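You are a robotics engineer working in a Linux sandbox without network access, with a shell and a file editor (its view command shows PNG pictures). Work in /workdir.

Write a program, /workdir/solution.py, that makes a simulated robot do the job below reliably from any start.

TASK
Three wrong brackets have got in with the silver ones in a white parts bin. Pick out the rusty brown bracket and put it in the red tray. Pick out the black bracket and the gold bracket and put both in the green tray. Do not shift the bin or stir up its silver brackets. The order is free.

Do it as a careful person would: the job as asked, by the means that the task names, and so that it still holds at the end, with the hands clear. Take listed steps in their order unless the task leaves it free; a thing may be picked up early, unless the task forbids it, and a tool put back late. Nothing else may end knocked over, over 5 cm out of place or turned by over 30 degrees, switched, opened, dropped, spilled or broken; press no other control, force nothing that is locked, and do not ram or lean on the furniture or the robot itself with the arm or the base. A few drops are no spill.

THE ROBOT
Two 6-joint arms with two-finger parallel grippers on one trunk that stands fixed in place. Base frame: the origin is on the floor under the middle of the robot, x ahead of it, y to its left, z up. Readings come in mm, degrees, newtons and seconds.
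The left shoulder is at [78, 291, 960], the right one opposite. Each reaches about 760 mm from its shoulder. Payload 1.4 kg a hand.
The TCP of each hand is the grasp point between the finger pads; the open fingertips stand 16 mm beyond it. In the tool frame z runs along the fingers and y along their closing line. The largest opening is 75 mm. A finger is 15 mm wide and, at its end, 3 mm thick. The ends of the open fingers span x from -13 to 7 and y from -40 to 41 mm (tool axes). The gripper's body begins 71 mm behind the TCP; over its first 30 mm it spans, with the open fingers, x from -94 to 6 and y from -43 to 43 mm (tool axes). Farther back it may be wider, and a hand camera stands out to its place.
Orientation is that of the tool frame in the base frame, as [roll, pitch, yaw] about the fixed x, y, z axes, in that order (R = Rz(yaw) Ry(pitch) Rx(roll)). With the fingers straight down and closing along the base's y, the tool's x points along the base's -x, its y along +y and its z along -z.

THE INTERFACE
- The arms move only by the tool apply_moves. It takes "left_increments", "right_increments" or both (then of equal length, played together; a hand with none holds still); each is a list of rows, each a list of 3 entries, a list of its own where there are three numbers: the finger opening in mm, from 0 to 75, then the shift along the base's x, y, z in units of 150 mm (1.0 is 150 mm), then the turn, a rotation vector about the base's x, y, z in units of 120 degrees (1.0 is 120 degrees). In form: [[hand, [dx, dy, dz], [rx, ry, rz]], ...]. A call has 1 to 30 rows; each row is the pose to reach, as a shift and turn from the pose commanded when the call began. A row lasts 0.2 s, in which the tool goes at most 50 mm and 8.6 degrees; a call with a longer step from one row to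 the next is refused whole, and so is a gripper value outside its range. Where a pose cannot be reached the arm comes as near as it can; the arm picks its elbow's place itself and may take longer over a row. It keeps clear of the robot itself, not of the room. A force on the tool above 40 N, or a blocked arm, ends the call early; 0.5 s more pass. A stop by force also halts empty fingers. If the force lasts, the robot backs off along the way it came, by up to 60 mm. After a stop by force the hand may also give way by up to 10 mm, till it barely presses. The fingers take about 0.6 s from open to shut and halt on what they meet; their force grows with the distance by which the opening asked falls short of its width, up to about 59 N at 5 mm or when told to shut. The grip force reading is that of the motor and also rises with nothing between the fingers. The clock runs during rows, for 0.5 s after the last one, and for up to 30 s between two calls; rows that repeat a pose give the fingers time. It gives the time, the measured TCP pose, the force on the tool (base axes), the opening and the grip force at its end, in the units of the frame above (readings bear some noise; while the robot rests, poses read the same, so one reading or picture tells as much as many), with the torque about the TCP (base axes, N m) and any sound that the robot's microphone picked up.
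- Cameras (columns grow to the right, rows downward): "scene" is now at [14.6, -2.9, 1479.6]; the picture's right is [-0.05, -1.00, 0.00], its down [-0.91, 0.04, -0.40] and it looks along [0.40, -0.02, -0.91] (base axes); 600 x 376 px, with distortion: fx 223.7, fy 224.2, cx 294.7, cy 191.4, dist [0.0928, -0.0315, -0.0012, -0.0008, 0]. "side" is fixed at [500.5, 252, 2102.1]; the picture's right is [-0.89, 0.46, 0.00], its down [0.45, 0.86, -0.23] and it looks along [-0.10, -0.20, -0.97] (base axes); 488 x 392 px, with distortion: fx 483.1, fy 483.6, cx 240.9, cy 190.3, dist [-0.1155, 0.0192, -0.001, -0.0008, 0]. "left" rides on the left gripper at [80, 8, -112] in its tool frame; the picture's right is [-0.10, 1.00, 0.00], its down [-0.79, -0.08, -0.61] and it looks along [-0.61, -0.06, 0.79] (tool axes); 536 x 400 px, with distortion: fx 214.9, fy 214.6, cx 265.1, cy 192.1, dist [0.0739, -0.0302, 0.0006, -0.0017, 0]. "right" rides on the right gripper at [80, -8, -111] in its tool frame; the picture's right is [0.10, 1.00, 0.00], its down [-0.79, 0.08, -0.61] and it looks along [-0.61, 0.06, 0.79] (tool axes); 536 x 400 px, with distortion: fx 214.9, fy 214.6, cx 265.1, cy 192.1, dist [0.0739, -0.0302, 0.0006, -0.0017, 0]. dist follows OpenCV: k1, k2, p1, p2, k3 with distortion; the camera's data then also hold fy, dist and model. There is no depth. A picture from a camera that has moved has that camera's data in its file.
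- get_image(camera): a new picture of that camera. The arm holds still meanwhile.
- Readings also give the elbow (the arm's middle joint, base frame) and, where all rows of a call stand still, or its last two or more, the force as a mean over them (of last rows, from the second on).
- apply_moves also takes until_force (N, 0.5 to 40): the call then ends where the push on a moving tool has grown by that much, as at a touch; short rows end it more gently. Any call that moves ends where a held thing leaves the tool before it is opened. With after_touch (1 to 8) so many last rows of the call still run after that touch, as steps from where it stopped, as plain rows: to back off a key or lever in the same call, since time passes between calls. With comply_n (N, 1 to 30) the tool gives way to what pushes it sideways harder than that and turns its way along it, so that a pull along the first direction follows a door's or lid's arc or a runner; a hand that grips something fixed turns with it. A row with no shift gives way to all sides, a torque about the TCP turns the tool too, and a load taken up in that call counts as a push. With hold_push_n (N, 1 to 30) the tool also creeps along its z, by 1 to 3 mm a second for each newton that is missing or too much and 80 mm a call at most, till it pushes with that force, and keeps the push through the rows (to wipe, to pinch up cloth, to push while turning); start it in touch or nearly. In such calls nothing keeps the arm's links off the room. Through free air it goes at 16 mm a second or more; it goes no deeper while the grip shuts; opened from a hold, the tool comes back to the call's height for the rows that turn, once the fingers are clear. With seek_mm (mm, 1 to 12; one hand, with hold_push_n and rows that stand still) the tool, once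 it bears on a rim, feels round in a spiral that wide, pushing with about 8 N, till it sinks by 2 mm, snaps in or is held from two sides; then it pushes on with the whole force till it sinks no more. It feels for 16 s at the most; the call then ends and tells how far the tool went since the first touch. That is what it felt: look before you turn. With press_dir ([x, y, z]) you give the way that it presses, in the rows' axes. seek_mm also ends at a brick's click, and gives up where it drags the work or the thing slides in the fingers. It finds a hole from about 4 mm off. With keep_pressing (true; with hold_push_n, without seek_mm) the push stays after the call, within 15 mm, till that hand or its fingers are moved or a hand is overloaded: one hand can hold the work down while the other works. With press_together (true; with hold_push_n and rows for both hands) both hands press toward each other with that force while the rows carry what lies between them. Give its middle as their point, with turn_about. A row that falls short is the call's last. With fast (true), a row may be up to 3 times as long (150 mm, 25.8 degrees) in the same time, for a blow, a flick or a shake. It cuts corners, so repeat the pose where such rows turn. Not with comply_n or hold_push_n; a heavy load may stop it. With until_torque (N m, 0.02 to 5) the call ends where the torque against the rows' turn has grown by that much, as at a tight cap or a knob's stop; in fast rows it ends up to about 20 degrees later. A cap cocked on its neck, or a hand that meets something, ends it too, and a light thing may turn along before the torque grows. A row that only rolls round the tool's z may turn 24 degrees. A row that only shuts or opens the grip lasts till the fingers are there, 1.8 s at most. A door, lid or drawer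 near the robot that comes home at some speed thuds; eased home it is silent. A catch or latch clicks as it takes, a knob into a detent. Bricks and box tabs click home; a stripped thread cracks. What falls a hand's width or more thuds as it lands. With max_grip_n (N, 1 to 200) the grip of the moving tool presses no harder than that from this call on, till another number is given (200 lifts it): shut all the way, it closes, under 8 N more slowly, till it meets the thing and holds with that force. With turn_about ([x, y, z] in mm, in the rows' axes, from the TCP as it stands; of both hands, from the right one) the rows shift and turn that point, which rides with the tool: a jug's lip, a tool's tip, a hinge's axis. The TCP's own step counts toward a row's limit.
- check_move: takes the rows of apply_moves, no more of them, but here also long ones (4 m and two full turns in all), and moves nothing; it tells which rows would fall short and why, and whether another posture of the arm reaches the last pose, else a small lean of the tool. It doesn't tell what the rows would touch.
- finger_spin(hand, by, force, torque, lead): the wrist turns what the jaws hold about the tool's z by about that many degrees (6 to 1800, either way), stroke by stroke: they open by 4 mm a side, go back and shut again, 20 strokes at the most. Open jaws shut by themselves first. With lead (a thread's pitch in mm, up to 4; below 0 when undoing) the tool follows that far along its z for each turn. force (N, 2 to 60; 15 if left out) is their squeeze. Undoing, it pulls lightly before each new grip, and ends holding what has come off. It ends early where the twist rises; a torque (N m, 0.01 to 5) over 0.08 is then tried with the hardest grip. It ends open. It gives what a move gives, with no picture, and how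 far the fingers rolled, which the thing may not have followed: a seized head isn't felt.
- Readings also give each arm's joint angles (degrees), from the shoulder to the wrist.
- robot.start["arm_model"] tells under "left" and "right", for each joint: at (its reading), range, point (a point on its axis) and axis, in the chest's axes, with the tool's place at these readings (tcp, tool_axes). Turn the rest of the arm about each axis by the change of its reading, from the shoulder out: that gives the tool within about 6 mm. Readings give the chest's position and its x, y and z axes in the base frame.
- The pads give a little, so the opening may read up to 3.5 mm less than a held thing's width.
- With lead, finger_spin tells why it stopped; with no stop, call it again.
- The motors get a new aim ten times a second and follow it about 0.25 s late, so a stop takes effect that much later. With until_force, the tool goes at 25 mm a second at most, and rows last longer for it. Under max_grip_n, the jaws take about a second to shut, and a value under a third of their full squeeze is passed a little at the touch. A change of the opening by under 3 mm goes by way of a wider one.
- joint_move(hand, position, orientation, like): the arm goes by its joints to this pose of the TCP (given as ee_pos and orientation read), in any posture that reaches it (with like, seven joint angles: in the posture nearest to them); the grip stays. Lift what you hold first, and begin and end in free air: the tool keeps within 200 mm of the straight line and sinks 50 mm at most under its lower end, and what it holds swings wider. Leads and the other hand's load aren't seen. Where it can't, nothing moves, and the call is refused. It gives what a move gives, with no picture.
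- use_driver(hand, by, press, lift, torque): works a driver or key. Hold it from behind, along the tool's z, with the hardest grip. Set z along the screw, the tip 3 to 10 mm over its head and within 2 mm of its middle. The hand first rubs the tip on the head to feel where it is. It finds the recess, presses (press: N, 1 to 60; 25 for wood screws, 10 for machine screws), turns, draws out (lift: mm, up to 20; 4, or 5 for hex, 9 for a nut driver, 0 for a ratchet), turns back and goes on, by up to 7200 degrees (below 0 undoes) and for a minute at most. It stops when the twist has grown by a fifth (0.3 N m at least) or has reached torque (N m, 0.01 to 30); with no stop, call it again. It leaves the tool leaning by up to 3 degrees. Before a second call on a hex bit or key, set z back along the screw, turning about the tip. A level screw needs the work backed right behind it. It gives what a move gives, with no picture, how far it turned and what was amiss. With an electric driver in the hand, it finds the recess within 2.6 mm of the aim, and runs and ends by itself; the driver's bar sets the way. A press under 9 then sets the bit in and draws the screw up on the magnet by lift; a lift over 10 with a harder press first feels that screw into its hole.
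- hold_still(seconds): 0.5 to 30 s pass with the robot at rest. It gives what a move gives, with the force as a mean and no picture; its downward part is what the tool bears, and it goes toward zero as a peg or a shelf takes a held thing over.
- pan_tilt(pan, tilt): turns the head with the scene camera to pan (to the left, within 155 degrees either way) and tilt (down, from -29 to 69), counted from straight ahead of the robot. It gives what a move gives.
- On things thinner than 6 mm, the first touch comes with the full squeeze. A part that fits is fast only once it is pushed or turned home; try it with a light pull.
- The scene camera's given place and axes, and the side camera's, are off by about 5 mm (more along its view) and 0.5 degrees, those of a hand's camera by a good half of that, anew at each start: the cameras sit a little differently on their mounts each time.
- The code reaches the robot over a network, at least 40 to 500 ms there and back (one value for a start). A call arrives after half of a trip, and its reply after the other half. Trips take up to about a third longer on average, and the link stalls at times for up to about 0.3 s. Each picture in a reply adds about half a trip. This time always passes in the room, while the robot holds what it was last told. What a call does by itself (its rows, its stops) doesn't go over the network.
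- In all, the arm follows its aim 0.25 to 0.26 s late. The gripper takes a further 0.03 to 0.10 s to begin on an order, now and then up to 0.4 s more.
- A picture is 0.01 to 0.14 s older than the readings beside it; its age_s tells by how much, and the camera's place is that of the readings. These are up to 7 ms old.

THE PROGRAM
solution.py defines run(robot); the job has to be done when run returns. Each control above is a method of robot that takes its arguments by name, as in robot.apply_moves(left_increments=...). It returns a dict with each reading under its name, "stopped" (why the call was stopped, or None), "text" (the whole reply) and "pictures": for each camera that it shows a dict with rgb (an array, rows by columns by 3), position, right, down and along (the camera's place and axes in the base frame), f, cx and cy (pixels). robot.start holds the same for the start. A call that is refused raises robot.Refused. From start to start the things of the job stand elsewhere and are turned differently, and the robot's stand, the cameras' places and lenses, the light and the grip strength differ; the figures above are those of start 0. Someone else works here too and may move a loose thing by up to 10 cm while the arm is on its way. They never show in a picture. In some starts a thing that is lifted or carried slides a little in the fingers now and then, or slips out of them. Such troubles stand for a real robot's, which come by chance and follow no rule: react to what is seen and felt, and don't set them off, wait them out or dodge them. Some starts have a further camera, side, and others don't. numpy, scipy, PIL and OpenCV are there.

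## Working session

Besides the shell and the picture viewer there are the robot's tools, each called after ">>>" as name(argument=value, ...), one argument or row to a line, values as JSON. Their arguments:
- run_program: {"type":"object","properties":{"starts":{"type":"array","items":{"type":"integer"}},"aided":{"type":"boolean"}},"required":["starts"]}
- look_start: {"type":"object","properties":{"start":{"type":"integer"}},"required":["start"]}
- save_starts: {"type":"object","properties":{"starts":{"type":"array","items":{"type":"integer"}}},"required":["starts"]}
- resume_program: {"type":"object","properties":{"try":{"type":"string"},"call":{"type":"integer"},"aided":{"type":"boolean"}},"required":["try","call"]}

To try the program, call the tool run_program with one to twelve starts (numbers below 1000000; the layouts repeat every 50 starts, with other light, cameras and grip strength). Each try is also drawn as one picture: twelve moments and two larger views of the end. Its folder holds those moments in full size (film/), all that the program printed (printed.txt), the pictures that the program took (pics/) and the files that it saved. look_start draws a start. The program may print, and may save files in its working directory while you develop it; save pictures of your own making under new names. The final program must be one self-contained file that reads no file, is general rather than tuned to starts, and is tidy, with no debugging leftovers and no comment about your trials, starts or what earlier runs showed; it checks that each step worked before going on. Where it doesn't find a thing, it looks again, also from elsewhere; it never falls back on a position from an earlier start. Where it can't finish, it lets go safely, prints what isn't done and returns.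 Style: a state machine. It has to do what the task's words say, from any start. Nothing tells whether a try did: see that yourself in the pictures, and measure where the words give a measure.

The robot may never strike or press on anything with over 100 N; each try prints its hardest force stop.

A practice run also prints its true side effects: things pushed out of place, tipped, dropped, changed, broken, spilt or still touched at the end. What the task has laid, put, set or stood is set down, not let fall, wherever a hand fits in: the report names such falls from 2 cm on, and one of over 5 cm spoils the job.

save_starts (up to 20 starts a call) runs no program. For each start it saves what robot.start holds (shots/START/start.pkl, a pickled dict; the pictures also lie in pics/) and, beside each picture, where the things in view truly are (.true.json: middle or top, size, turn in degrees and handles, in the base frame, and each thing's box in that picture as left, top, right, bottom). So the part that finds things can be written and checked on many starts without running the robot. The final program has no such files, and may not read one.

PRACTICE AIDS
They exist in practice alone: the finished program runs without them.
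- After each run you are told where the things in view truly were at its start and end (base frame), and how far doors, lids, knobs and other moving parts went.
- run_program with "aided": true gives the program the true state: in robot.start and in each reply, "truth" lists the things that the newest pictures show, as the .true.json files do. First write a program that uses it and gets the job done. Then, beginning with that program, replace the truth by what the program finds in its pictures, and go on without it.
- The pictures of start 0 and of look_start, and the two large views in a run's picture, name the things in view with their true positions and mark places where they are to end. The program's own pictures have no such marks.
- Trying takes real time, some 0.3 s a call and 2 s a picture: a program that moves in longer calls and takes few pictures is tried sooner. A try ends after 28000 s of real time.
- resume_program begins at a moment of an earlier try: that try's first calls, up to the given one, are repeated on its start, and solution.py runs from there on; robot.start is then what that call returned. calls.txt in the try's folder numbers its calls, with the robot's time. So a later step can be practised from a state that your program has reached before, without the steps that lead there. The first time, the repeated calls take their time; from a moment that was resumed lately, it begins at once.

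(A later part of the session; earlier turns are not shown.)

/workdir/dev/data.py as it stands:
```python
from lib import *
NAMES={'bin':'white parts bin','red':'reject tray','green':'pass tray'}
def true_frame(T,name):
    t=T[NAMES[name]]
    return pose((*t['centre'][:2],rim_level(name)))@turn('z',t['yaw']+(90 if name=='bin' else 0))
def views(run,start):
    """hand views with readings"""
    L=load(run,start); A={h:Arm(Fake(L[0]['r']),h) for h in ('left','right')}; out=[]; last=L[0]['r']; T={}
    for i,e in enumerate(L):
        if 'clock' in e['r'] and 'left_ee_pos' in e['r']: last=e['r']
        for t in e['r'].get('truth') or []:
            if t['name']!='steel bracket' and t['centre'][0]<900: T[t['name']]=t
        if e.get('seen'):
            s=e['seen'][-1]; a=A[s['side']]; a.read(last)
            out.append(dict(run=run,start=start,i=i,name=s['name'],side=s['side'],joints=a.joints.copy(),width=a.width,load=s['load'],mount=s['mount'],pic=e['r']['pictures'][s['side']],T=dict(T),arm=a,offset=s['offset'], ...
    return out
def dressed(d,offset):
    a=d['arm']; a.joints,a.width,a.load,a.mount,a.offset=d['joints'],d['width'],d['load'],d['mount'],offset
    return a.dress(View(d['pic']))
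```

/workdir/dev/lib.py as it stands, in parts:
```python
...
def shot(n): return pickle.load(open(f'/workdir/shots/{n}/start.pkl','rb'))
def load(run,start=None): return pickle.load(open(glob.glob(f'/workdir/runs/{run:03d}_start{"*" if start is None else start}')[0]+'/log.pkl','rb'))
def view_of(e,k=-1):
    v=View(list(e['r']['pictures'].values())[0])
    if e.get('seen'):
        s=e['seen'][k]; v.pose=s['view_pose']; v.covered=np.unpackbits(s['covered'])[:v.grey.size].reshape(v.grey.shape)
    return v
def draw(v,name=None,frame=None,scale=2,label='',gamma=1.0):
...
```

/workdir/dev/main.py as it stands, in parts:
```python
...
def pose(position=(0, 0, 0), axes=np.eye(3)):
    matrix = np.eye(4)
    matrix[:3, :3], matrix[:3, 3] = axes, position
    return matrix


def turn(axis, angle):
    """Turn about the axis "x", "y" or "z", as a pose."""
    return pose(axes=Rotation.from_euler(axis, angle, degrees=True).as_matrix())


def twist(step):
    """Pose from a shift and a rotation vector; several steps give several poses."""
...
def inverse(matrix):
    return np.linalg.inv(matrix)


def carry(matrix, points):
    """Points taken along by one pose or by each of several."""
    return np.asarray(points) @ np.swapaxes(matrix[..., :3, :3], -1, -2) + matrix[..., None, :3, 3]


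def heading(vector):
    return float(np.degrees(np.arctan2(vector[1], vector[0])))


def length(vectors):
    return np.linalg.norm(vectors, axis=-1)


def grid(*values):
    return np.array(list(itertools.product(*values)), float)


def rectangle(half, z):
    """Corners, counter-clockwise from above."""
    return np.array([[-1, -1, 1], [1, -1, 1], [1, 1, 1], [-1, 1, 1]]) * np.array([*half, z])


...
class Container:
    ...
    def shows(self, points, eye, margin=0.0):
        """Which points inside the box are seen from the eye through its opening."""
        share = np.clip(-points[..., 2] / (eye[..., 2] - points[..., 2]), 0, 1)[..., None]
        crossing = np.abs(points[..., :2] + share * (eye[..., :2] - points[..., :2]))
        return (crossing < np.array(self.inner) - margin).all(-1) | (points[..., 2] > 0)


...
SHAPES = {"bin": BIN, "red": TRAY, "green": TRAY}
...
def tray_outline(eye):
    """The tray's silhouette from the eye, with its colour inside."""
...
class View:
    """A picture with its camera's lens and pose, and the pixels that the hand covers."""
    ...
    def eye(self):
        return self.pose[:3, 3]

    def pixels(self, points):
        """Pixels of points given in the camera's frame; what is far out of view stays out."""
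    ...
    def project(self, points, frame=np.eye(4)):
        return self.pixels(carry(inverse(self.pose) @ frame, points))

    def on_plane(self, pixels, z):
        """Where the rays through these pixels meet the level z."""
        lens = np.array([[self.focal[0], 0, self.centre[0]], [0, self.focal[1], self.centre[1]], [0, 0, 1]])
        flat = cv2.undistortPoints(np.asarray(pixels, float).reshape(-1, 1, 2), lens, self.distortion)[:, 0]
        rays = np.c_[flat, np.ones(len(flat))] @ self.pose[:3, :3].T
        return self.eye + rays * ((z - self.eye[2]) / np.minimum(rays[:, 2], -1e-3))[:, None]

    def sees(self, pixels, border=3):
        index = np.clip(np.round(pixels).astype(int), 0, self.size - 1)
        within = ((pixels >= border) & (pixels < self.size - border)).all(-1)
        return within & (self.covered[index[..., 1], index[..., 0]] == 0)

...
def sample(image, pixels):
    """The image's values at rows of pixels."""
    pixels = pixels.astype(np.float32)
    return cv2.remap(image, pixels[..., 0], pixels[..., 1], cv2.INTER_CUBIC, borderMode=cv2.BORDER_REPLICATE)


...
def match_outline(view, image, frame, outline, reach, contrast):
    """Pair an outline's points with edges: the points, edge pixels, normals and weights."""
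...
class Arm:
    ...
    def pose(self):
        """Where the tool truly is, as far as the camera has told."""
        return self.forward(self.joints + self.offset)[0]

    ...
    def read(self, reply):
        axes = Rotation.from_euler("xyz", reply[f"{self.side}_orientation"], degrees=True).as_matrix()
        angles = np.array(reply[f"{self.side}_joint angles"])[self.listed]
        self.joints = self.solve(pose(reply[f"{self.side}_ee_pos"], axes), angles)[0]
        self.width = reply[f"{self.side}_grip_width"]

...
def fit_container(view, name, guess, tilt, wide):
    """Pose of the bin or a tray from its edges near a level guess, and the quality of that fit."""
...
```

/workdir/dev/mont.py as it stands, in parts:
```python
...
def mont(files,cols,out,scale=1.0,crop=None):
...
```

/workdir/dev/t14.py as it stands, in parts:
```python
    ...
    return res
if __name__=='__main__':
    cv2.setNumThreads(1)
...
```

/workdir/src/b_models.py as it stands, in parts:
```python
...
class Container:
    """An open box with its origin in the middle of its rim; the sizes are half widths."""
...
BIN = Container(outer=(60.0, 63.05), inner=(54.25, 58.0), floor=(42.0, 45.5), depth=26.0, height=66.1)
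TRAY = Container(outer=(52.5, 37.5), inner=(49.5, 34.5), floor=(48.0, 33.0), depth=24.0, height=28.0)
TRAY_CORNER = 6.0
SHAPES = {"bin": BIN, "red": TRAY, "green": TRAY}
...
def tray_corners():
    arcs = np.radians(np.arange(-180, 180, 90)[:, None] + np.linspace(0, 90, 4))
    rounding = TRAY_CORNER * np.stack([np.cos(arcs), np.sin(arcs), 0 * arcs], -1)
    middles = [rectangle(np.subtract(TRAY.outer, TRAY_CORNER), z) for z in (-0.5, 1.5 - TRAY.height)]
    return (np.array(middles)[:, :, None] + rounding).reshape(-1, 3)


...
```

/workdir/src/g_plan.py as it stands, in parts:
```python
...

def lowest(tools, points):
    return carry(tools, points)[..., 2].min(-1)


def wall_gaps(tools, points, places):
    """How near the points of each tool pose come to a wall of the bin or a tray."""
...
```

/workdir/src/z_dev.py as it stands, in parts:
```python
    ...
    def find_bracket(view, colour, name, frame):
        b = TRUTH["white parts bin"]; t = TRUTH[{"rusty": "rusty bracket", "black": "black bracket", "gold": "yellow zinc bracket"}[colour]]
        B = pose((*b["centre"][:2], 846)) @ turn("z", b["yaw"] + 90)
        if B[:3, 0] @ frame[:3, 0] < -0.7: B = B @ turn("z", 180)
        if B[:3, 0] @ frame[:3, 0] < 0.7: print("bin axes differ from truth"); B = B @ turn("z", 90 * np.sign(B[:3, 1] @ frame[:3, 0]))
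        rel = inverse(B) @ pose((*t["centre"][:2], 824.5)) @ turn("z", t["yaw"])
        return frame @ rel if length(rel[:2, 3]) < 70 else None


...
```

View /workdir/view/a.png

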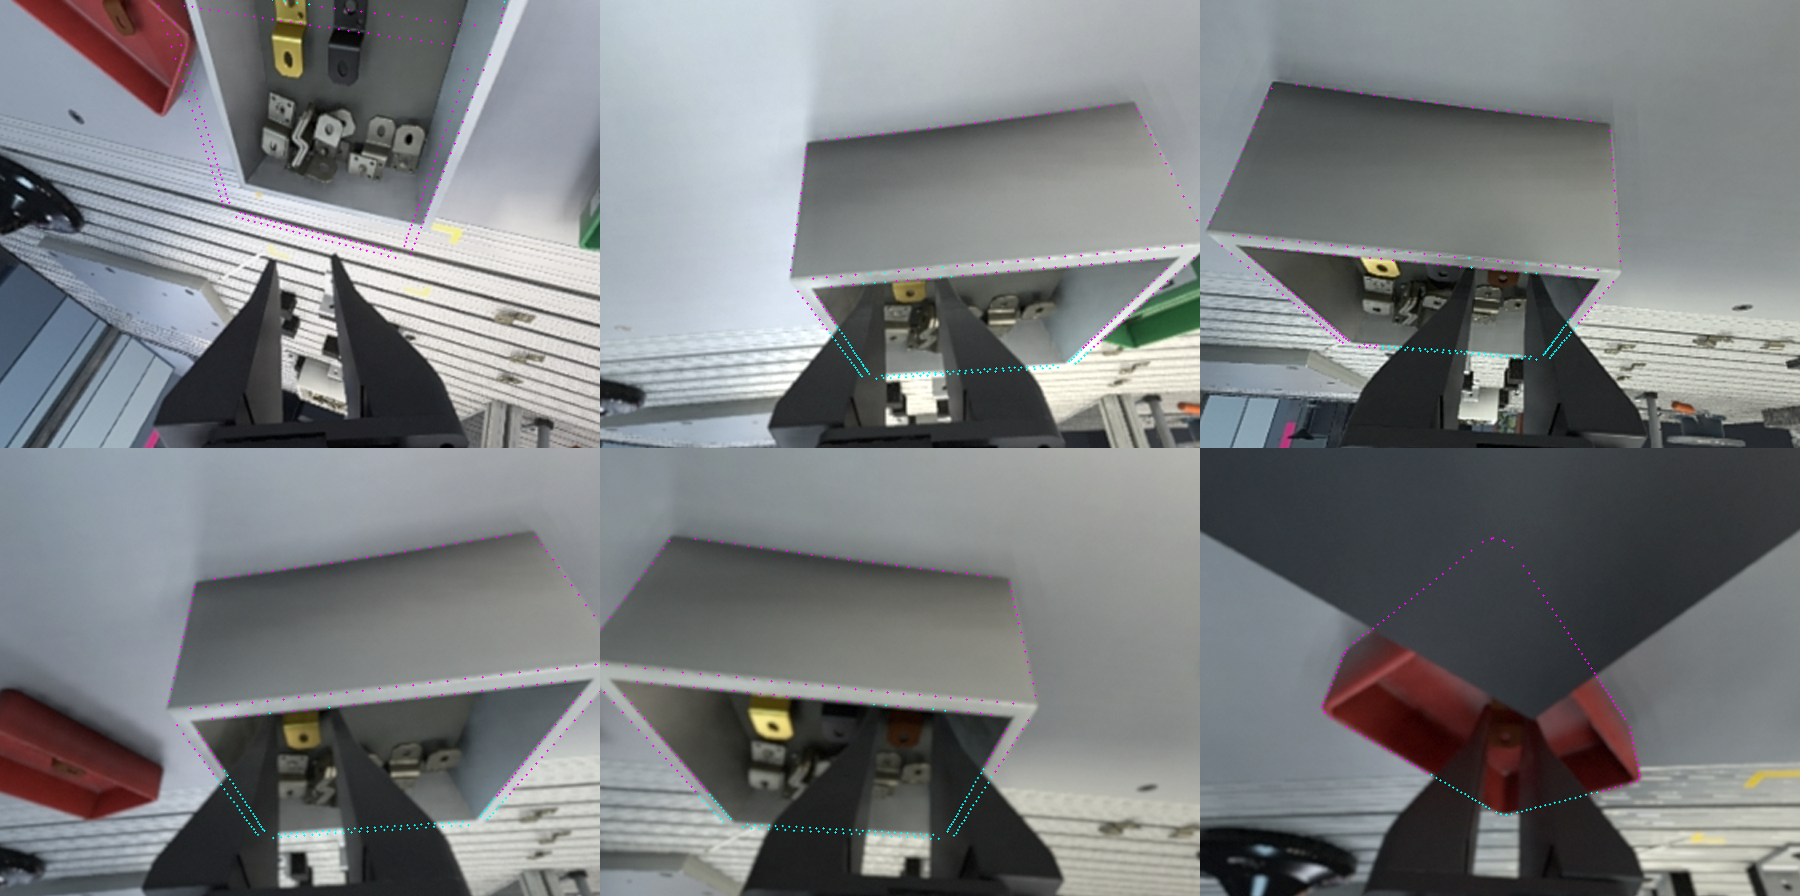

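```bash
cd /workdir; python - <<'E'
import sys; sys.path.insert(0,'dev')
from data import *
L=load(10,39)
for i in range(19,32):
    r=L[i]['r']
    if 'right_ee_pos' in r: print(i,L[i]['call'],r['right_ee_pos'],r['right_orientation'],r['right_contact_force'],r['right_joint angles'],r['stopped'])
    else: print(i,'cam',r['pictures']['right']['position'])
ims=[draw(view_of(L[i]),scale=1.5,label=str(i),gamma=.7) for i in (20,23,25,27)]
s=shot(39)
ims+=[draw(View(s['pictures']['side']),scale=1.5,gamma=.8),draw(view_of(L[4]),scale=1.35,gamma=.8)]
mont(ims,2,'view/a.png',1)
E
```

```text
19 apply_moves [204.8, -548.3, 890.9] [174.7, 9.9, 93.9] [-0.4, 3.2, -0.8] [-63.7, 5.3, 0.0, 119.1, 44.5, 88.9, 22.0] None
20 cam [ 180.00 -452.70  985.30]
21 apply_moves [199.0, -508.9, 835.1] [177.7, 18.4, 121.7] [-1.9, 0.8, 0.8] [-57.9, -1.8, 0.0, 141.2, 22.2, 87.8, 0.4] None
22 apply_moves [198.9, -510.8, 838.4] [177.9, 19.1, 121.3] [0.0, -1.1, -0.3] [-58.0, -2.6, 0.0, 141.2, 22.2, 88.1, 0.7] None
23 cam [ 130.60 -421.80  916.30]
24 apply_moves [206.3, -505.1, 840.5] [-178.8, 20.8, 123.1] [0.8, -3.5, -0.1] [-53.5, -4.3, 0.0, 142.4, 21.2, 92.4, 3.2] None
25 cam [ 139.10 -413.10  915.90]
26 apply_moves [206.1, -504.7, 805.0] [-179.3, 20.6, 122.9] [1.0, -0.5, 0.9] [-53.8, 2.2, 0.0, 146.6, 10.7, 91.9, 3.2] None
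27 cam [ 138.90 -412.80  880.60]
28 apply_moves [205.8, -503.5, 804.7] [-179.2, 20.3, 122.7] [-0.1, 1.7, 0.9] [-53.6, 2.2, 0.0, 146.6, 11.0, 92.1, 3.5] None
29 apply_moves [206.6, -504.8, 887.4] [-179.1, 20.5, 122.8] [0.9, -0.5, -1.7] [-53.6, -10.0, 0.0, 135.2, 34.4, 92.1, 3.4] None
30 apply_moves [227.3, -553.1, 883.2] [-179.7, 2.2, 110.5] [-1.6, 2.1, 0.1] [-57.8, 17.7, 0.0, 106.0, 54.1, 90.7, 11.7] None
31 cam [ 190.90 -477.40  991.00]
```

View /workdir/view/a.png

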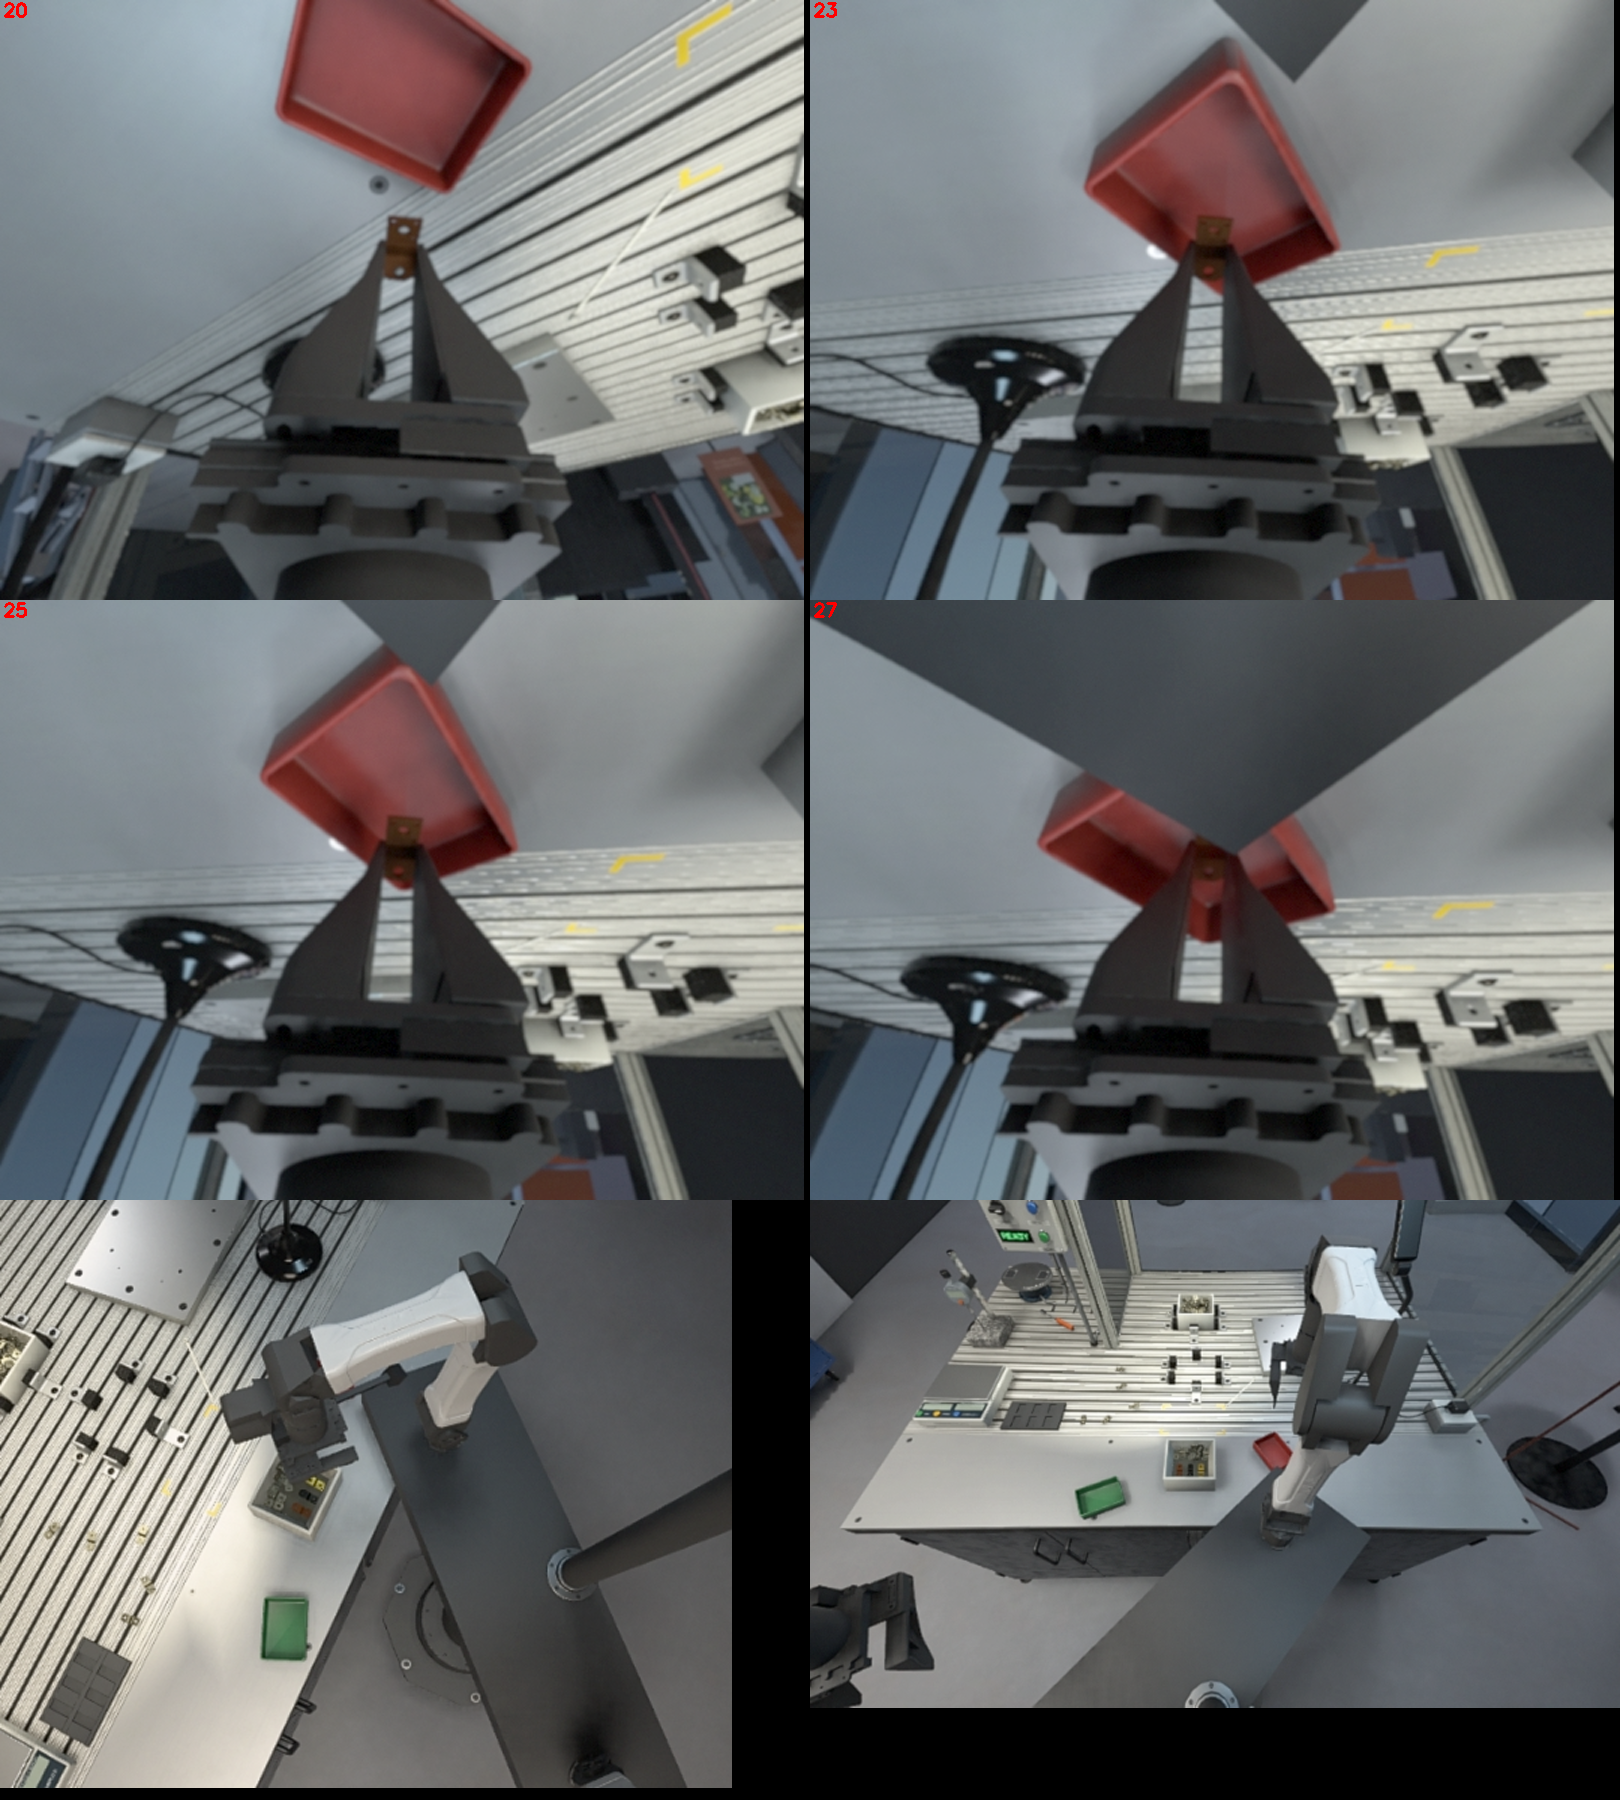

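```bash
cd /workdir; python - <<'E'
import sys; sys.path.insert(0,'dev')
from data import *
res=pickle.load(open('dev/ds.pkl','rb')); DD=res[10,39,'right']
obs={23:(485,82),25:(428,82),27:(428,250)}
V={d['i']:dressed(d,d['o'][:6]) for d in DD if d['i'] in obs}
r=least_squares(lambda p:np.concatenate([V[i].project([p])[0]-(np.array(obs[i])+.5)/1.5+.5 for i in obs]),[160,-420,860.])
print(r.x,r.fun,V[27].eye)
L=load(10,39); v=view_of(L[4]); z=r.x[2]
for px in ((1030-810,1705-1200),(1230-810,1500-1200),(1368-810,1538-1200),(1250-810,1705-1200)): print(v.on_plane([np.array(px)/1.35],z))
print(L[0]['r']['chest position'])
import collections
print(collections.Counter(round(shot(n)['chest position'][2]) for n in range(50)))
E
```

```text
[ 158.21 -435.22  856.77] [-1.69 -1.82 -0.45  1.36  1.38  0.35] [ 138.73 -415.18  879.97]
[[163.09 184.88 856.77]]
[[ 175.92 -292.67  856.77]]
[[ -82.08 -432.58  856.77]]
[[-83.79 -56.79 856.77]]
[-0.1, -0.0, 959.8]
Counter({960: 50})
```

```bash
cd /workdir; cat > dev/t16.py <<'E'
from data import *
from scipy.sparse import lil_matrix
res=pickle.load(open('dev/ds.pkl','rb'))
def corners(p):
    ox,oy,r,zt,inset,zb=p
    arcs = np.radians(np.arange(-180, 180, 90)[:, None] + np.linspace(0, 90, 4))
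    rounding = r * np.stack([np.cos(arcs), np.sin(arcs), 0 * arcs], -1)
    middles = [rectangle(np.subtract((ox,oy), r+k), z) for z,k in ((zt,0),(zb,inset))]
    return (np.array(middles)[:, :, None] + rounding).reshape(-1, 3)
V=[]
for key,DD in res.items():
    for d in DD:
        if d['name']!='bin' and d['q']>.75 and key[1]!=2:
            v=dressed(d,d['o'][:6]); f=d['arm'].pose@d['rel']; V.append([v,f,d])
p=np.array([52.5,37.5,6,-.5,0,-26.5])
for it in range(3):
    main.tray_corners=lambda:corners(p)
    M=[]
    for w in V:
        v,f,d=w; fr=inverse(v.pose)@f; eye=inverse(fr)[:3,3]
        c=corners(p); shadow=(c[:,:2]-eye[:2])/(eye[2]-c[:,2:]); hull=cv2.convexHull(shadow.astype(np.float32),clockwise=False,returnPoints=False)[:,0]
        A=[]
        for a,b in zip(hull,np.roll(hull,-1)):
            for s in np.linspace(.06,.94,max(2,round(length(c[a]-c[b])/3))): r=np.zeros(len(c)); r[a]=1-s; r[b]=s; A.append(r)
        A=np.array(A); out=tray_outline(eye); seen=v.sees(v.pixels(carry(fr,out[0])))
        P,T,N,W=match_outline(v,-v.rgb.min(2),fr,out,2.5,20); M.append((A[seen],T,N,W))
    def resid(x):
        c=corners(x[:6]); out=[]
        for k,((v,f,d),(A,T,N,W)) in enumerate(zip(V,M)):
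            g=f@twist(x[6+6*k:12+6*k]); out.append(W*((v.project(A@c,g)-T)*N).sum(1)); out.append(np.r_[np.degrees(g[:2,2])/1.0,(g[2,3]-808-d['o'][8])/3]*.7)
        return np.concatenate(out)
    n=[len(m[3])+3 for m in M]; S=lil_matrix((sum(n),6+6*len(V))); S[:,:6]=1
    for k,(a,b) in enumerate(zip(np.cumsum([0]+n),np.cumsum(n))): S[a:b,6+6*k:12+6*k]=1
    r=least_squares(resid,np.r_[p,np.zeros(6*len(V))],jac_sparsity=S,loss='soft_l1',f_scale=.5,max_nfev=25,x_scale='jac')
    p=r.x[:6]
    for k,w in enumerate(V): w[1]=w[1]@twist(r.x[6+6*k:12+6*k])
    E=np.array([np.r_[f[2,3]-808-d['o'][8],np.degrees(f[:2,2])] for v,f,d in V])
    print(p,np.median(np.abs(r.fun)),E.mean(0),E.std(0))
E
time python dev/t16.py
```

```text
[ 53.06  37.86   6.19  -3.54   0.14 -28.12] 0.09917558774901372 [ 0.05  0.59 -0.07] [1.63 0.46 0.49]
[ 53.08  37.87   6.21  -3.56   0.15 -28.10] 0.09492390097707706 [ 0.05  0.59 -0.07] [1.63 0.48 0.50]
[ 53.08  37.87   6.21  -3.56   0.15 -28.10] 0.09537983132291294 [ 0.05  0.59 -0.07] [1.63 0.49 0.50]
real	0m29.194s
user	0m21.844s
sys	0m10.113s
```

```bash
cd /workdir; python - <<'E'
s=open('src/b_models.py').read()
s=s.replace("TRAY = Container(outer=(52.5, 37.5)","TRAY = Container(outer=(53.05, 37.85)").replace("TRAY_CORNER = 6.0","TRAY_CORNER = 6.2").replace("for z in (-0.5, 1.5 - TRAY.height)]","for z in (-3.5, -TRAY.height)]")
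open('src/b_models.py','w').write(s)
E
cat > dev/t17.py <<'E'
from data import *
res=pickle.load(open('dev/ds.pkl','rb'))
ims=[]
for key,DD in res.items():
    n=0
    for d in DD:
        if d['name']=='bin' and d['q']>.72:
            v=dressed(d,d['o'][:6]); f=d['arm'].pose@d['rel']; eye=carry(inverse(f),[v.eye])[0]
            if eye[2]<115 or eye[2]>190 or d['T']['black bracket']['centre'][2]<815 or n>=2: continue
            n+=1
            xs=np.arange(52,-52,-.4); P=np.stack([*np.meshgrid(xs,xs,indexing='ij'),np.full((len(xs),)*2,-22)],-1)
            im=sample(v.rgb,v.project(P,f)); im=(255*np.clip(im/200,0,1)**.8).astype(np.uint8)[...,::-1].copy()
            cv2.putText(im,f"{key[1]}:{d['i']}",(3,14),0,.5,(0,0,255),1); ims.append(im)
mont(ims,6,'view/a.png',1.1); print(len(ims))
E
python dev/t17.py
```

```text
19
```

View /workdir/view/a.png

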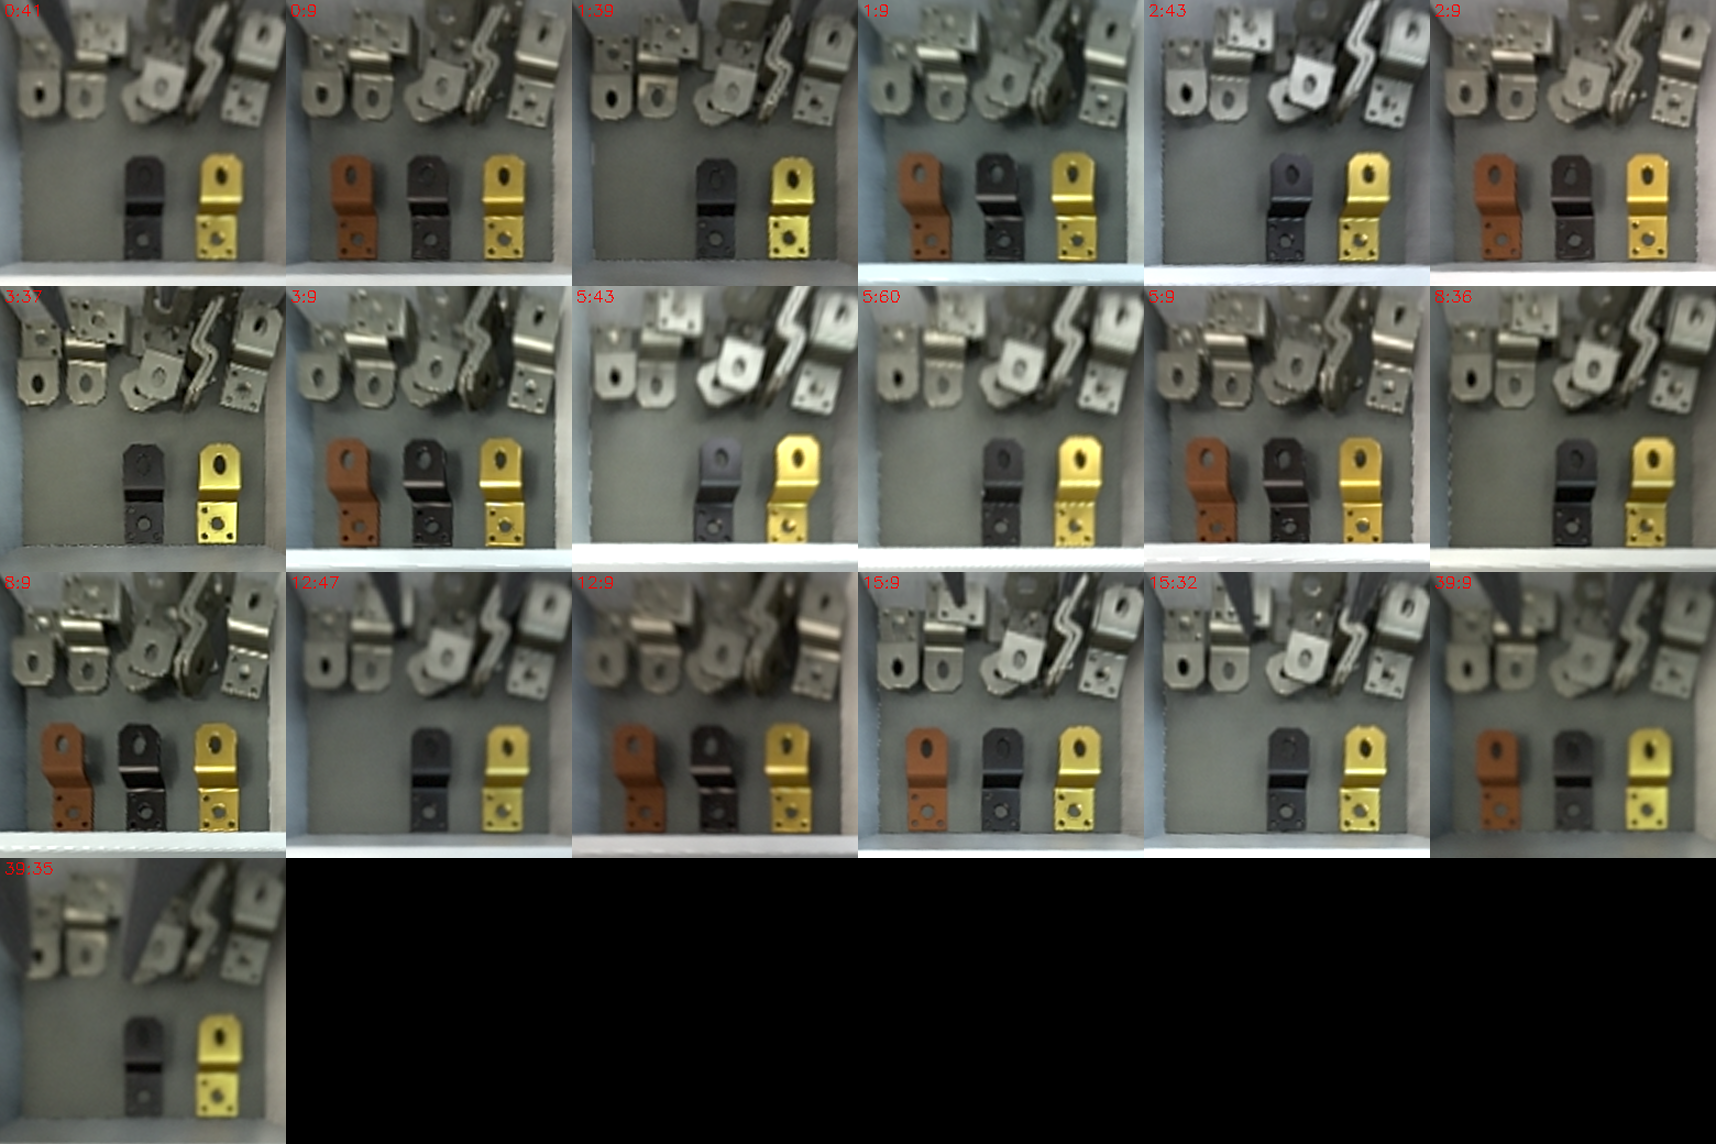

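```bash
cd /workdir; cat > dev/t18.py <<'E'
from data import *
res=pickle.load(open('dev/ds.pkl','rb'))
TN={'rusty':'rusty bracket','black':'black bracket','gold':'yellow zinc bracket'}
top=np.concatenate([grid(np.linspace(-9,-3,4),(-5,-4,4,5),(-3,)),grid(np.linspace(2,12,6),(-4.5,-3.5,3.5,4.5),(4.5,))])
def feat(c): c=np.log(c+6); return np.stack([c[...,0]-c[...,1],c[...,2]-c[...,1],c.mean(-1)],-1)
for key,DD in res.items():
    n={}
    for d in DD:
        if d['q']>.72:
            v=dressed(d,d['o'][:6]); f=d['arm'].pose@d['rel']; eye=carry(inverse(f),[v.eye])[0]; name=d['name']; S=SHAPES[name]
            if eye[2]<115 or eye[2]>190 or n.get(name,0)>=1: continue
            F=grid(np.linspace(-1,1,30),np.linspace(-1,1,30),(1,))*(*S.floor,-S.depth); u=v.project(F,f); ok=v.sees(u)&S.shows(F,eye)
            bg=np.median(feat(sample(v.rgb,u[ok][None])[0]),0)
            line=''
            for c,tn in TN.items():
                t=d['T'][tn]; B=inverse(true_frame(d['T'],name))@pose(t['centre'])@turn('z',t['yaw'])
                if length(B[:2,3])>60 or B[2,3]>-12: continue
                B[2,3]=4.5-S.depth; u=v.project(top,f@B); ok=v.sees(u)
                if ok.mean()<.9: continue
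                x=feat(sample(v.rgb,u[None])[0]); line+=f" {c[0]} {np.median(x,0)-bg*(c=='black')}"
            if name=='bin':
                u=v.project(grid(np.linspace(3,40,30),np.linspace(-42,42,40),(-20,)),f); x=feat(sample(v.rgb,u[v.sees(u)][None])[0])-bg
                line+=f" silver w95 {np.percentile(x[:,1],95):.2f} u+w95 {np.percentile(x[:,0]+x[:,1],95):.2f}"
            if 'b [' in line or name=='red' and line:
                n[name]=1; print(key[1],d['i'],name,'bg',bg,line)
E
python dev/t18.py
```

```text
0 41 bin bg [-0.01 -0.11  4.14]  b [ 0.02  0.09 -0.90] g [ 0.13 -0.84  4.50] silver w95 0.02 u+w95 0.04
0 68 green bg [-0.52 -0.37  4.32]  b [ 0.45  0.18 -1.64]
0 9 bin bg [-0.00 -0.12  3.92]  r [ 0.53 -0.55  3.62] b [ 0.04  0.04 -0.70] g [ 0.17 -0.92  4.35] silver w95 0.03 u+w95 0.03
0 35 red bg [0.57 0.05 4.34]  r [ 0.55 -0.51  3.81]
1 39 bin bg [-0.02 -0.11  3.94]  b [-0.01  0.11 -0.63] g [ 0.06 -0.83  4.64] silver w95 0.03 u+w95 0.04
1 59 green bg [-0.32 -0.29  4.46]  b [ 0.41  0.14 -0.21]
1 9 bin bg [-0.09 -0.09  4.06]  r [ 0.42 -0.45  3.89] b [ 0.06  0.05 -0.91] g [ 0.11 -0.91  4.40] silver w95 0.05 u+w95 0.04
1 33 red bg [0.73 0.04 3.91]  r [ 0.51 -0.43  3.54]
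2 43 bin bg [-0.05 -0.03  4.18]  b [ 0.03  0.11 -0.55] g [ 0.11 -0.77  4.73] silver w95 0.03 u+w95 0.05
2 67 green bg [-0.31 -0.25  4.50]  b [ 0.39  0.13 -0.36]
2 9 bin bg [ 0.04 -0.11  4.17]  r [ 0.55 -0.51  3.85] b [ 0.08  0.04 -0.84] g [ 0.23 -0.93  4.65] silver w95 0.04 u+w95 0.03
2 33 red bg [0.75 0.01 4.50]  r [ 0.58 -0.48  4.09]
3 37 bin bg [-0.03 -0.15  4.19]  b [ 0.02  0.09 -0.62] g [0.04  nan  nan] silver w95 0.03 u+w95 0.04
3 60 green bg [-0.56 -0.44  4.45]  b [ 0.58  0.31 -1.04]
3 9 bin bg [-0.04 -0.12  4.09]  r [ 0.46 -0.48  3.86] b [ 0.06  0.04 -0.92] g [ 0.15 -0.95  4.45] silver w95 0.05 u+w95 0.04
3 31 red bg [0.70 0.01 4.47]  r [ 0.49 -0.48  4.11]
5 43 bin bg [-0.04 -0.10  4.36]  b [ 0.02  0.13 -0.33] g [ 0.12 -0.78  4.99] silver w95 0.04 u+w95 0.05
5 88 green bg [-0.54 -0.40  4.74]  b [ 0.48  0.37 -0.70]
5 9 bin bg [ 0.01 -0.11  4.08]  r [ 0.52 -0.50  3.85] b [ 0.08  0.03 -0.96] g [ 0.22 -0.97  4.47] silver w95 0.05 u+w95 0.04
5 37 red bg [0.66 0.01 4.41]  r [ 0.55 -0.50  3.96]
8 36 bin bg [-0.01 -0.14  4.04]  b [ 0.02  0.12 -0.65] g [ 0.14 -0.84  4.55] silver w95 0.04 u+w95 0.06
8 58 green bg [-0.50 -0.39  4.37]  b [ 0.53  0.28 -0.97]
8 9 bin bg [-0.04 -0.14  3.99]  r [ 0.48 -0.54  3.75] b [ 0.05  0.04 -1.01] g [ 0.16 -1.00  4.32] silver w95 0.05 u+w95 0.05
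8 30 red bg [ 0.81 -0.02  4.00]  r [ 0.56 -0.53  3.55]
12 47 bin bg [-0.04 -0.09  4.08]  b [ 0.00  0.09 -0.83] g [ 0.10 -0.82  4.45] silver w95 0.03 u+w95 0.04
12 73 green bg [-0.42 -0.29  4.44]  b [ 0.42  0.22 -0.64]
12 9 bin bg [ 0.04 -0.13  3.80]  r [ 0.55 -0.52  3.56] b [ 0.08  0.06 -0.96] g [ 0.22 -0.96  4.21] silver w95 0.05 u+w95 0.04
12 41 red bg [0.86 0.00 4.05]  r [ 0.60 -0.50  3.66]
15 9 bin bg [-0.04 -0.09  4.21]  r [ 0.49 -0.49  4.01] b [-0.01  0.12 -0.68] g [ 0.07 -0.80  4.67] silver w95 0.03 u+w95 0.04
15 29 red bg [0.75 0.05 4.27]  r [ 0.54 -0.48  3.85]
15 57 green bg [-0.57 -0.37  4.53]  b [ 0.58  0.34 -0.82]
39 9 bin bg [-0.02 -0.14  4.01]  r [ 0.52 -0.57  3.75] b [ 0.03  0.09 -0.56] g [ 0.07 -0.85  4.64] silver w95 0.03 u+w95 0.03
39 31 red bg [0.55 0.04 4.40]  r [ 0.53 -0.53  3.87]
39 65 green bg [-0.36 -0.31  4.24]  b [ 0.41  0.17 -0.72]/workdir/dev/t18.py:5: RuntimeWarning: invalid value encountered in log
  def feat(c): c=np.log(c+6); return np.stack([c[...,0]-c[...,1],c[...,2]-c[...,1],c.mean(-1)],-1)
```

```bash
cd /workdir; cat > src/f_bracket.py <<'E'
# ------------------------------------------------------------------------ finding the brackets

# A Z bracket about its middle: foot, web and raised tab, with x along it and y across it.
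BRACKET = np.array([grid((-17, 0.75), (-7, 7), (-4.5, -3)), grid((-0.75, 0.75), (-7, 7), (-4.5, 4.5)),
                    grid((-0.75, 16.3), (-7, 7), (3, 4.5))])
BRACKET_POINTS = np.concatenate([grid((-17, -11, -5, 0), (-7, 0, 7), (-4.5,)), grid((0, 5, 11, 17), (-7, 0, 7), (4.5,))])
LIES = (np.eye(4), turn("y", 25), turn("x", 90), turn("x", -90))      # flat, tipped, on either side
CELL = 0.75     # size of a cell in a map of the ground


def lowest(frames, points):
    return carry(frames, points)[..., 2].min(-1)


class Ground:
    """A view's map of the floor of a container, or of the table round a point, as if from above."""

    def __init__(self, view, name, frame, radius):
        self.name, self.frame, shape = name, frame, SHAPES.get(name)
        self.level = -shape.depth if shape else 0.0
        self.eye = carry(inverse(frame), [view.eye])[0]
        span = np.arange(-radius - 32, radius + 32, CELL)
        self.cells = np.stack([*np.meshgrid(span, span), np.full((len(span),) * 2, self.level + 4)], -1)
        pixels = view.project(self.cells, frame)
        self.seen, self.floor = view.sees(pixels), length(self.cells[..., :2]) < radius
        if shape:
            self.seen &= shape.shows(self.cells, self.eye, margin=1)
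            self.floor = (np.abs(self.cells[..., :2]) < shape.floor).all(-1)
        red, green, blue = np.moveaxis(np.log(np.maximum(sample(view.rgb, pixels), 0) + 6), -1, 0)
        self.tints = np.stack([red - green, blue - green, (red + green + blue) / 3])

    def evidence(self, colour):
        """How much each cell looks like a bracket of this colour, from -1 to 1; 0 if it is hidden."""
        red, blue, light = self.tints
        if colour == "rusty":
            clues = [(red - 0.28) / 0.1, (-blue - 0.22) / 0.12, (2.2 * red + blue) / 0.2]
        elif colour == "gold":
            clues = [(-blue - 0.45) / 0.15, (red + 0.12) / 0.1, (-blue - 2.2 * red) / 0.2]
        else:
            usual = np.median(self.tints[:, self.seen & self.floor], 1)
            purple = np.clip(red + blue - usual[0] - usual[1], -0.1, 0.1)     # the bin's floor is dark and greenish
            darker = {"bin": 0.75 - 6 * purple, "table": 0.5}.get(self.name, 0.1)
            clues = [(usual[2] - light - darker) / 0.3, (0.25 - np.maximum(np.abs(red), np.abs(blue))) / 0.08]
        return (np.clip(np.min(clues, 0), -1, 1) * self.seen).astype(np.float32)

    def silhouette(self, bracket, cell, half):
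        """The cells that a bracket at this pose hides, in a square round one cell."""
        points = carry(bracket, BRACKET.reshape(-1, 3)) - self.eye
        middle = self.cells[cell] - self.eye
        corners = (points[:, :2] * middle[2] / points[:, 2:] - middle[:2]) / CELL + half
        mask = np.zeros((2 * (2 * half + 1),) * 2, np.uint8)
        for box in np.round((2 * corners + 0.5) * 16).astype(np.int32).reshape(3, 8, 2):
            cv2.fillConvexPoly(mask, cv2.convexHull(box), 1, shift=4)
        return cv2.resize(mask.astype(np.float32), (2 * half + 1,) * 2, interpolation=cv2.INTER_AREA)

    def find(self, colour):
        """The pose, in this ground's frame, of the bracket of a colour, or None."""
        if np.count_nonzero(self.seen & self.floor) < 500:
            return None
        half, slack = 29, 12
        evidence = self.evidence(colour)
        promise = cv2.GaussianBlur(evidence, (0, 0), 5) - cv2.GaussianBlur(np.maximum(evidence, 0), (0, 0), 25)
        promise[~self.floor] = -2

        def match(cell, lie, yaw):
            bracket = turn("z", yaw) @ lie
            bracket = pose((*self.cells[cell][:2], self.level - lowest(bracket, BRACKET_POINTS))) @ bracket
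            mask = self.silhouette(bracket, cell, half)
            window = evidence[tuple(slice(i - half - slack, i + half + slack + 1) for i in cell)]
            sums = cv2.matchTemplate(window, mask, cv2.TM_CCORR)
            _, total, _, (column, row) = cv2.minMaxLoc(sums)
            inside = np.maximum(window[row:row + len(mask), column:column + len(mask)], 0)
            border = cv2.dilate(mask, np.ones((13, 13))) - cv2.dilate(mask, np.ones((5, 5)))
            fill = total / mask.sum() - (inside * border).sum() / border.sum()
            shift = pose(((column - slack) * CELL, (row - slack) * CELL, 0))
            return total * (1 if lie is LIES[0] else 0.96), fill, yaw, lie, shift @ bracket

        found = []
        for _ in range(3):
            cell = np.unravel_index(promise.argmax(), promise.shape)
            if promise[cell] < -0.3:
                break
            promise[length(self.cells - self.cells[cell]) < 16] = -2
            rough = sorted((match(cell, lie, yaw) for lie in LIES for yaw in range(0, 360, 12)), key=lambda m: -m[0])
            found.append(max((match(cell, lie, yaw + step) for _, _, yaw, lie, _ in rough[:4] for step in range(-6, 7, 2)),
                             key=lambda m: m[0]))
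        self.last = max(found, key=lambda m: m[0] * (m[1] > 0.25), default=None)
        return self.last[4] if self.last is not None and self.last[1] > 0.25 else None


E
python - <<'E'
s=open('/workdir/src/g_plan.py').read()
s=s.replace('''def lowest(tools, points):
    return carry(tools, points)[..., 2].min(-1)


''','')
open('/workdir/src/g_plan.py','w').write(s)
E
cat > dev/t19.py <<'E'
from data import *
import time
from multiprocessing import Pool
res=pickle.load(open('dev/ds.pkl','rb'))
TN={'rusty':'rusty bracket','black':'black bracket','gold':'yellow zinc bracket'}
def job(key):
    out=[]
    for d in res[key]:
        if d['q']>.72:
            v=dressed(d,d['o'][:6]); name=d['name']; f=fit_container(v,name,d['arm'].pose@d['rel'],1,False)[0]; eye=carry(inverse(f),[v.eye])[0]
            if eye[2]<95: continue
            G=Ground(v,name,f,50)
            for c,tn in TN.items():
                t=d['T'][tn]; B=inverse(true_frame(d['T'],name))@pose(t['centre'])@turn('z',t['yaw'])
                there=length(B[:2,3])<60 and B[2,3]<-12 and not (d['load'] is not None and d['colour']==c)
                G.last=None; t0=time.time(); r=G.find(c); t0=time.time()-t0
                fill=G.last[1] if G.last else -1
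                lie=[i for i,l in enumerate(LIES) if l is G.last[3]][0] if G.last else -1
                e=None
                if r is not None and there: e=np.r_[(r[:2,3]-B[:2,3])@B[:2,:2],(heading(r[:3,0])-heading(B[:3,0])+180)%360-180]
                out.append((key[1],d['i'],name,c,there,r is not None,fill,lie,e,eye[2],t0))
    return out
if __name__=='__main__':
    cv2.setNumThreads(1)
    R=sum(Pool(2).map(job,list(res),1),[])
    for place in ('bin','tray'):
      for c in TN:
        S=[r for r in R if r[3]==c and (r[2]=='bin')==(place=='bin')]
        P=[r for r in S if r[4]]; N=[r for r in S if not r[4]]
        E=np.array([r[8] for r in P if r[8] is not None]); flip=np.abs(E[:,2])>90; E[:,2]=(E[:,2]+90)%180-90
        print(place,c,'present',len(P),'found',len(E),'fill',np.percentile([r[6] for r in P],[0,10,50]),'absent',len(N),'maxfill',round(max([r[6] for r in N]),2),'err',E.mean(0),E.std(0),np.abs(E).max(0),'flips',flip.sum(),'lies',np.bincount([r[7] for r in P if r[5]]))
    print('miss',[(r[0],r[1],r[3],round(float(r[6]),2)) for r in R if r[4] and not r[5]]); print('false',[(r[0],r[1],r[3],round(float(r[6]),2)) for r in R if r[5] and not r[4]])
    print('big',[(r[0],r[1],r[3],r[7],r[8].round(1).tolist()) for r in R if r[8] is not None and (abs(r[8][1])>1.5 or abs(r[8][0])>3 or abs((r[8][2]+90)%180-90)>7)])
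    print(np.mean([r[-1] for r in R]))
E
export OMP_NUM_THREADS=1 OPENBLAS_NUM_THREADS=1; time python dev/t19.py
```

```text
bin rusty present 25 found 25 fill [0.44 0.53 0.72] absent 56 maxfill 0.0 err [-0.21 -0.32 -0.72] [0.61 0.19 0.96] [1.67 0.83 2.00] flips 0 lies [25]
bin black present 54 found 53 fill [0.23 0.41 0.57] absent 27 maxfill 0.1 err [-0.94 -0.17 -0.11] [1.99 0.31 2.25] [7.75 1.25 6.00] flips 2 lies [49  1  0  3]
bin gold present 80 found 80 fill [0.37 0.69 0.85] absent 1 maxfill -1 err [ 0.27 -0.19 -0.80] [1.65 0.42 2.69] [ 7.75  2.00 14.00] flips 5 lies [80]
tray rusty present 9 found 9 fill [0.54 0.58 0.74] absent 81 maxfill 0.0 err [-1.30 -0.09  0.00] [0.90 0.30 1.25] [2.74 0.60 2.00] flips 2 lies [9]
tray black present 37 found 22 fill [-1.00  0.04  0.30] absent 53 maxfill 0.0 err [-2.12 -0.04  1.45] [3.30 0.63 9.20] [10.44  1.70 30.00] flips 9 lies [11  3  3  5]
tray gold present 8 found 8 fill [0.44 0.63 0.78] absent 82 maxfill 0.0 err [-0.74 -0.30 -1.50] [1.47 0.47 1.94] [4.06 1.10 5.00] flips 2 lies [8]
miss [(0, 112, 'black', 0.23), (0, 115, 'black', 0.1), (0, 117, 'black', 0.06), (1, 76, 'black', 0.0), (1, 82, 'black', 0.21), (2, 67, 'black', 0.18), (2, 90, 'black', -1.0), (2, 96, 'black', 0.09), (3, 111, 'black', 0.07), (8, 75, 'black', 0.0), (8, 77, 'black', 0.0), (15, 12, 'black', 0.23), (15, 57, 'black', 0.22), (15, 78, 'black', 0.25), (15, 81, 'black', 0.22), (15, 87, 'black', 0.25)]
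false []
big [(0, 68, 'black', 3, [0.5, 1.7, -6.0]), (0, 123, 'black', 3, [1.0, 0.2, -8.0]), (0, 12, 'black', 0, [-3.2, -0.2, 4.0]), (1, 12, 'black', 3, [-7.8, 0.5, -174.0]), (1, 12, 'gold', 0, [-4.8, 1.2, 166.0]), (2, 12, 'black', 3, [-7.0, 1.2, 4.0]), (2, 12, 'gold', 0, [3.5, 0.5, 172.0]), (3, 108, 'black', 2, [-6.3, -0.2, 177.0]), (3, 12, 'black', 3, [-7.8, 0.5, 6.0]), (3, 12, 'gold', 0, [-4.8, 1.2, 168.0]), (5, 43, 'black', 0, [-4.0, 0.5, 0.0]), (5, 46, 'gold', 0, [3.5, -0.2, -2.0]), (5, 88, 'black', 2, [-6.6, 0.4, -150.0]), (5, 102, 'black', 1, [-4.5, -0.3, -180.0]), (5, 108, 'black', 3, [-7.8, -0.4, 178.0]), (12, 90, 'black', 2, [-10.4, 1.2, 28.0]), (12, 12, 'black', 1, [-4.0, 0.5, 6.0]), (12, 12, 'gold', 0, [3.5, 0.5, 172.0]), (15, 12, 'gold', 0, [-7.8, 2.0, -6.0]), (39, 12, 'gold', 0, [3.5, -1.1, -2.0]), (39, 38, 'black', 0, [5.0, -0.2, -176.0]), (39, 82, 'black', 0, [-5.3, 0.3, 178.0]), (39, 84, 'black', 0, [-5.3, 0.3, 178.0]), (39, 90, 'gold', 0, [-4.1, -1.1, 175.0])]
1.290582254383764
real	5m54.793s
user	11m0.983s
sys	0m10.420s
```

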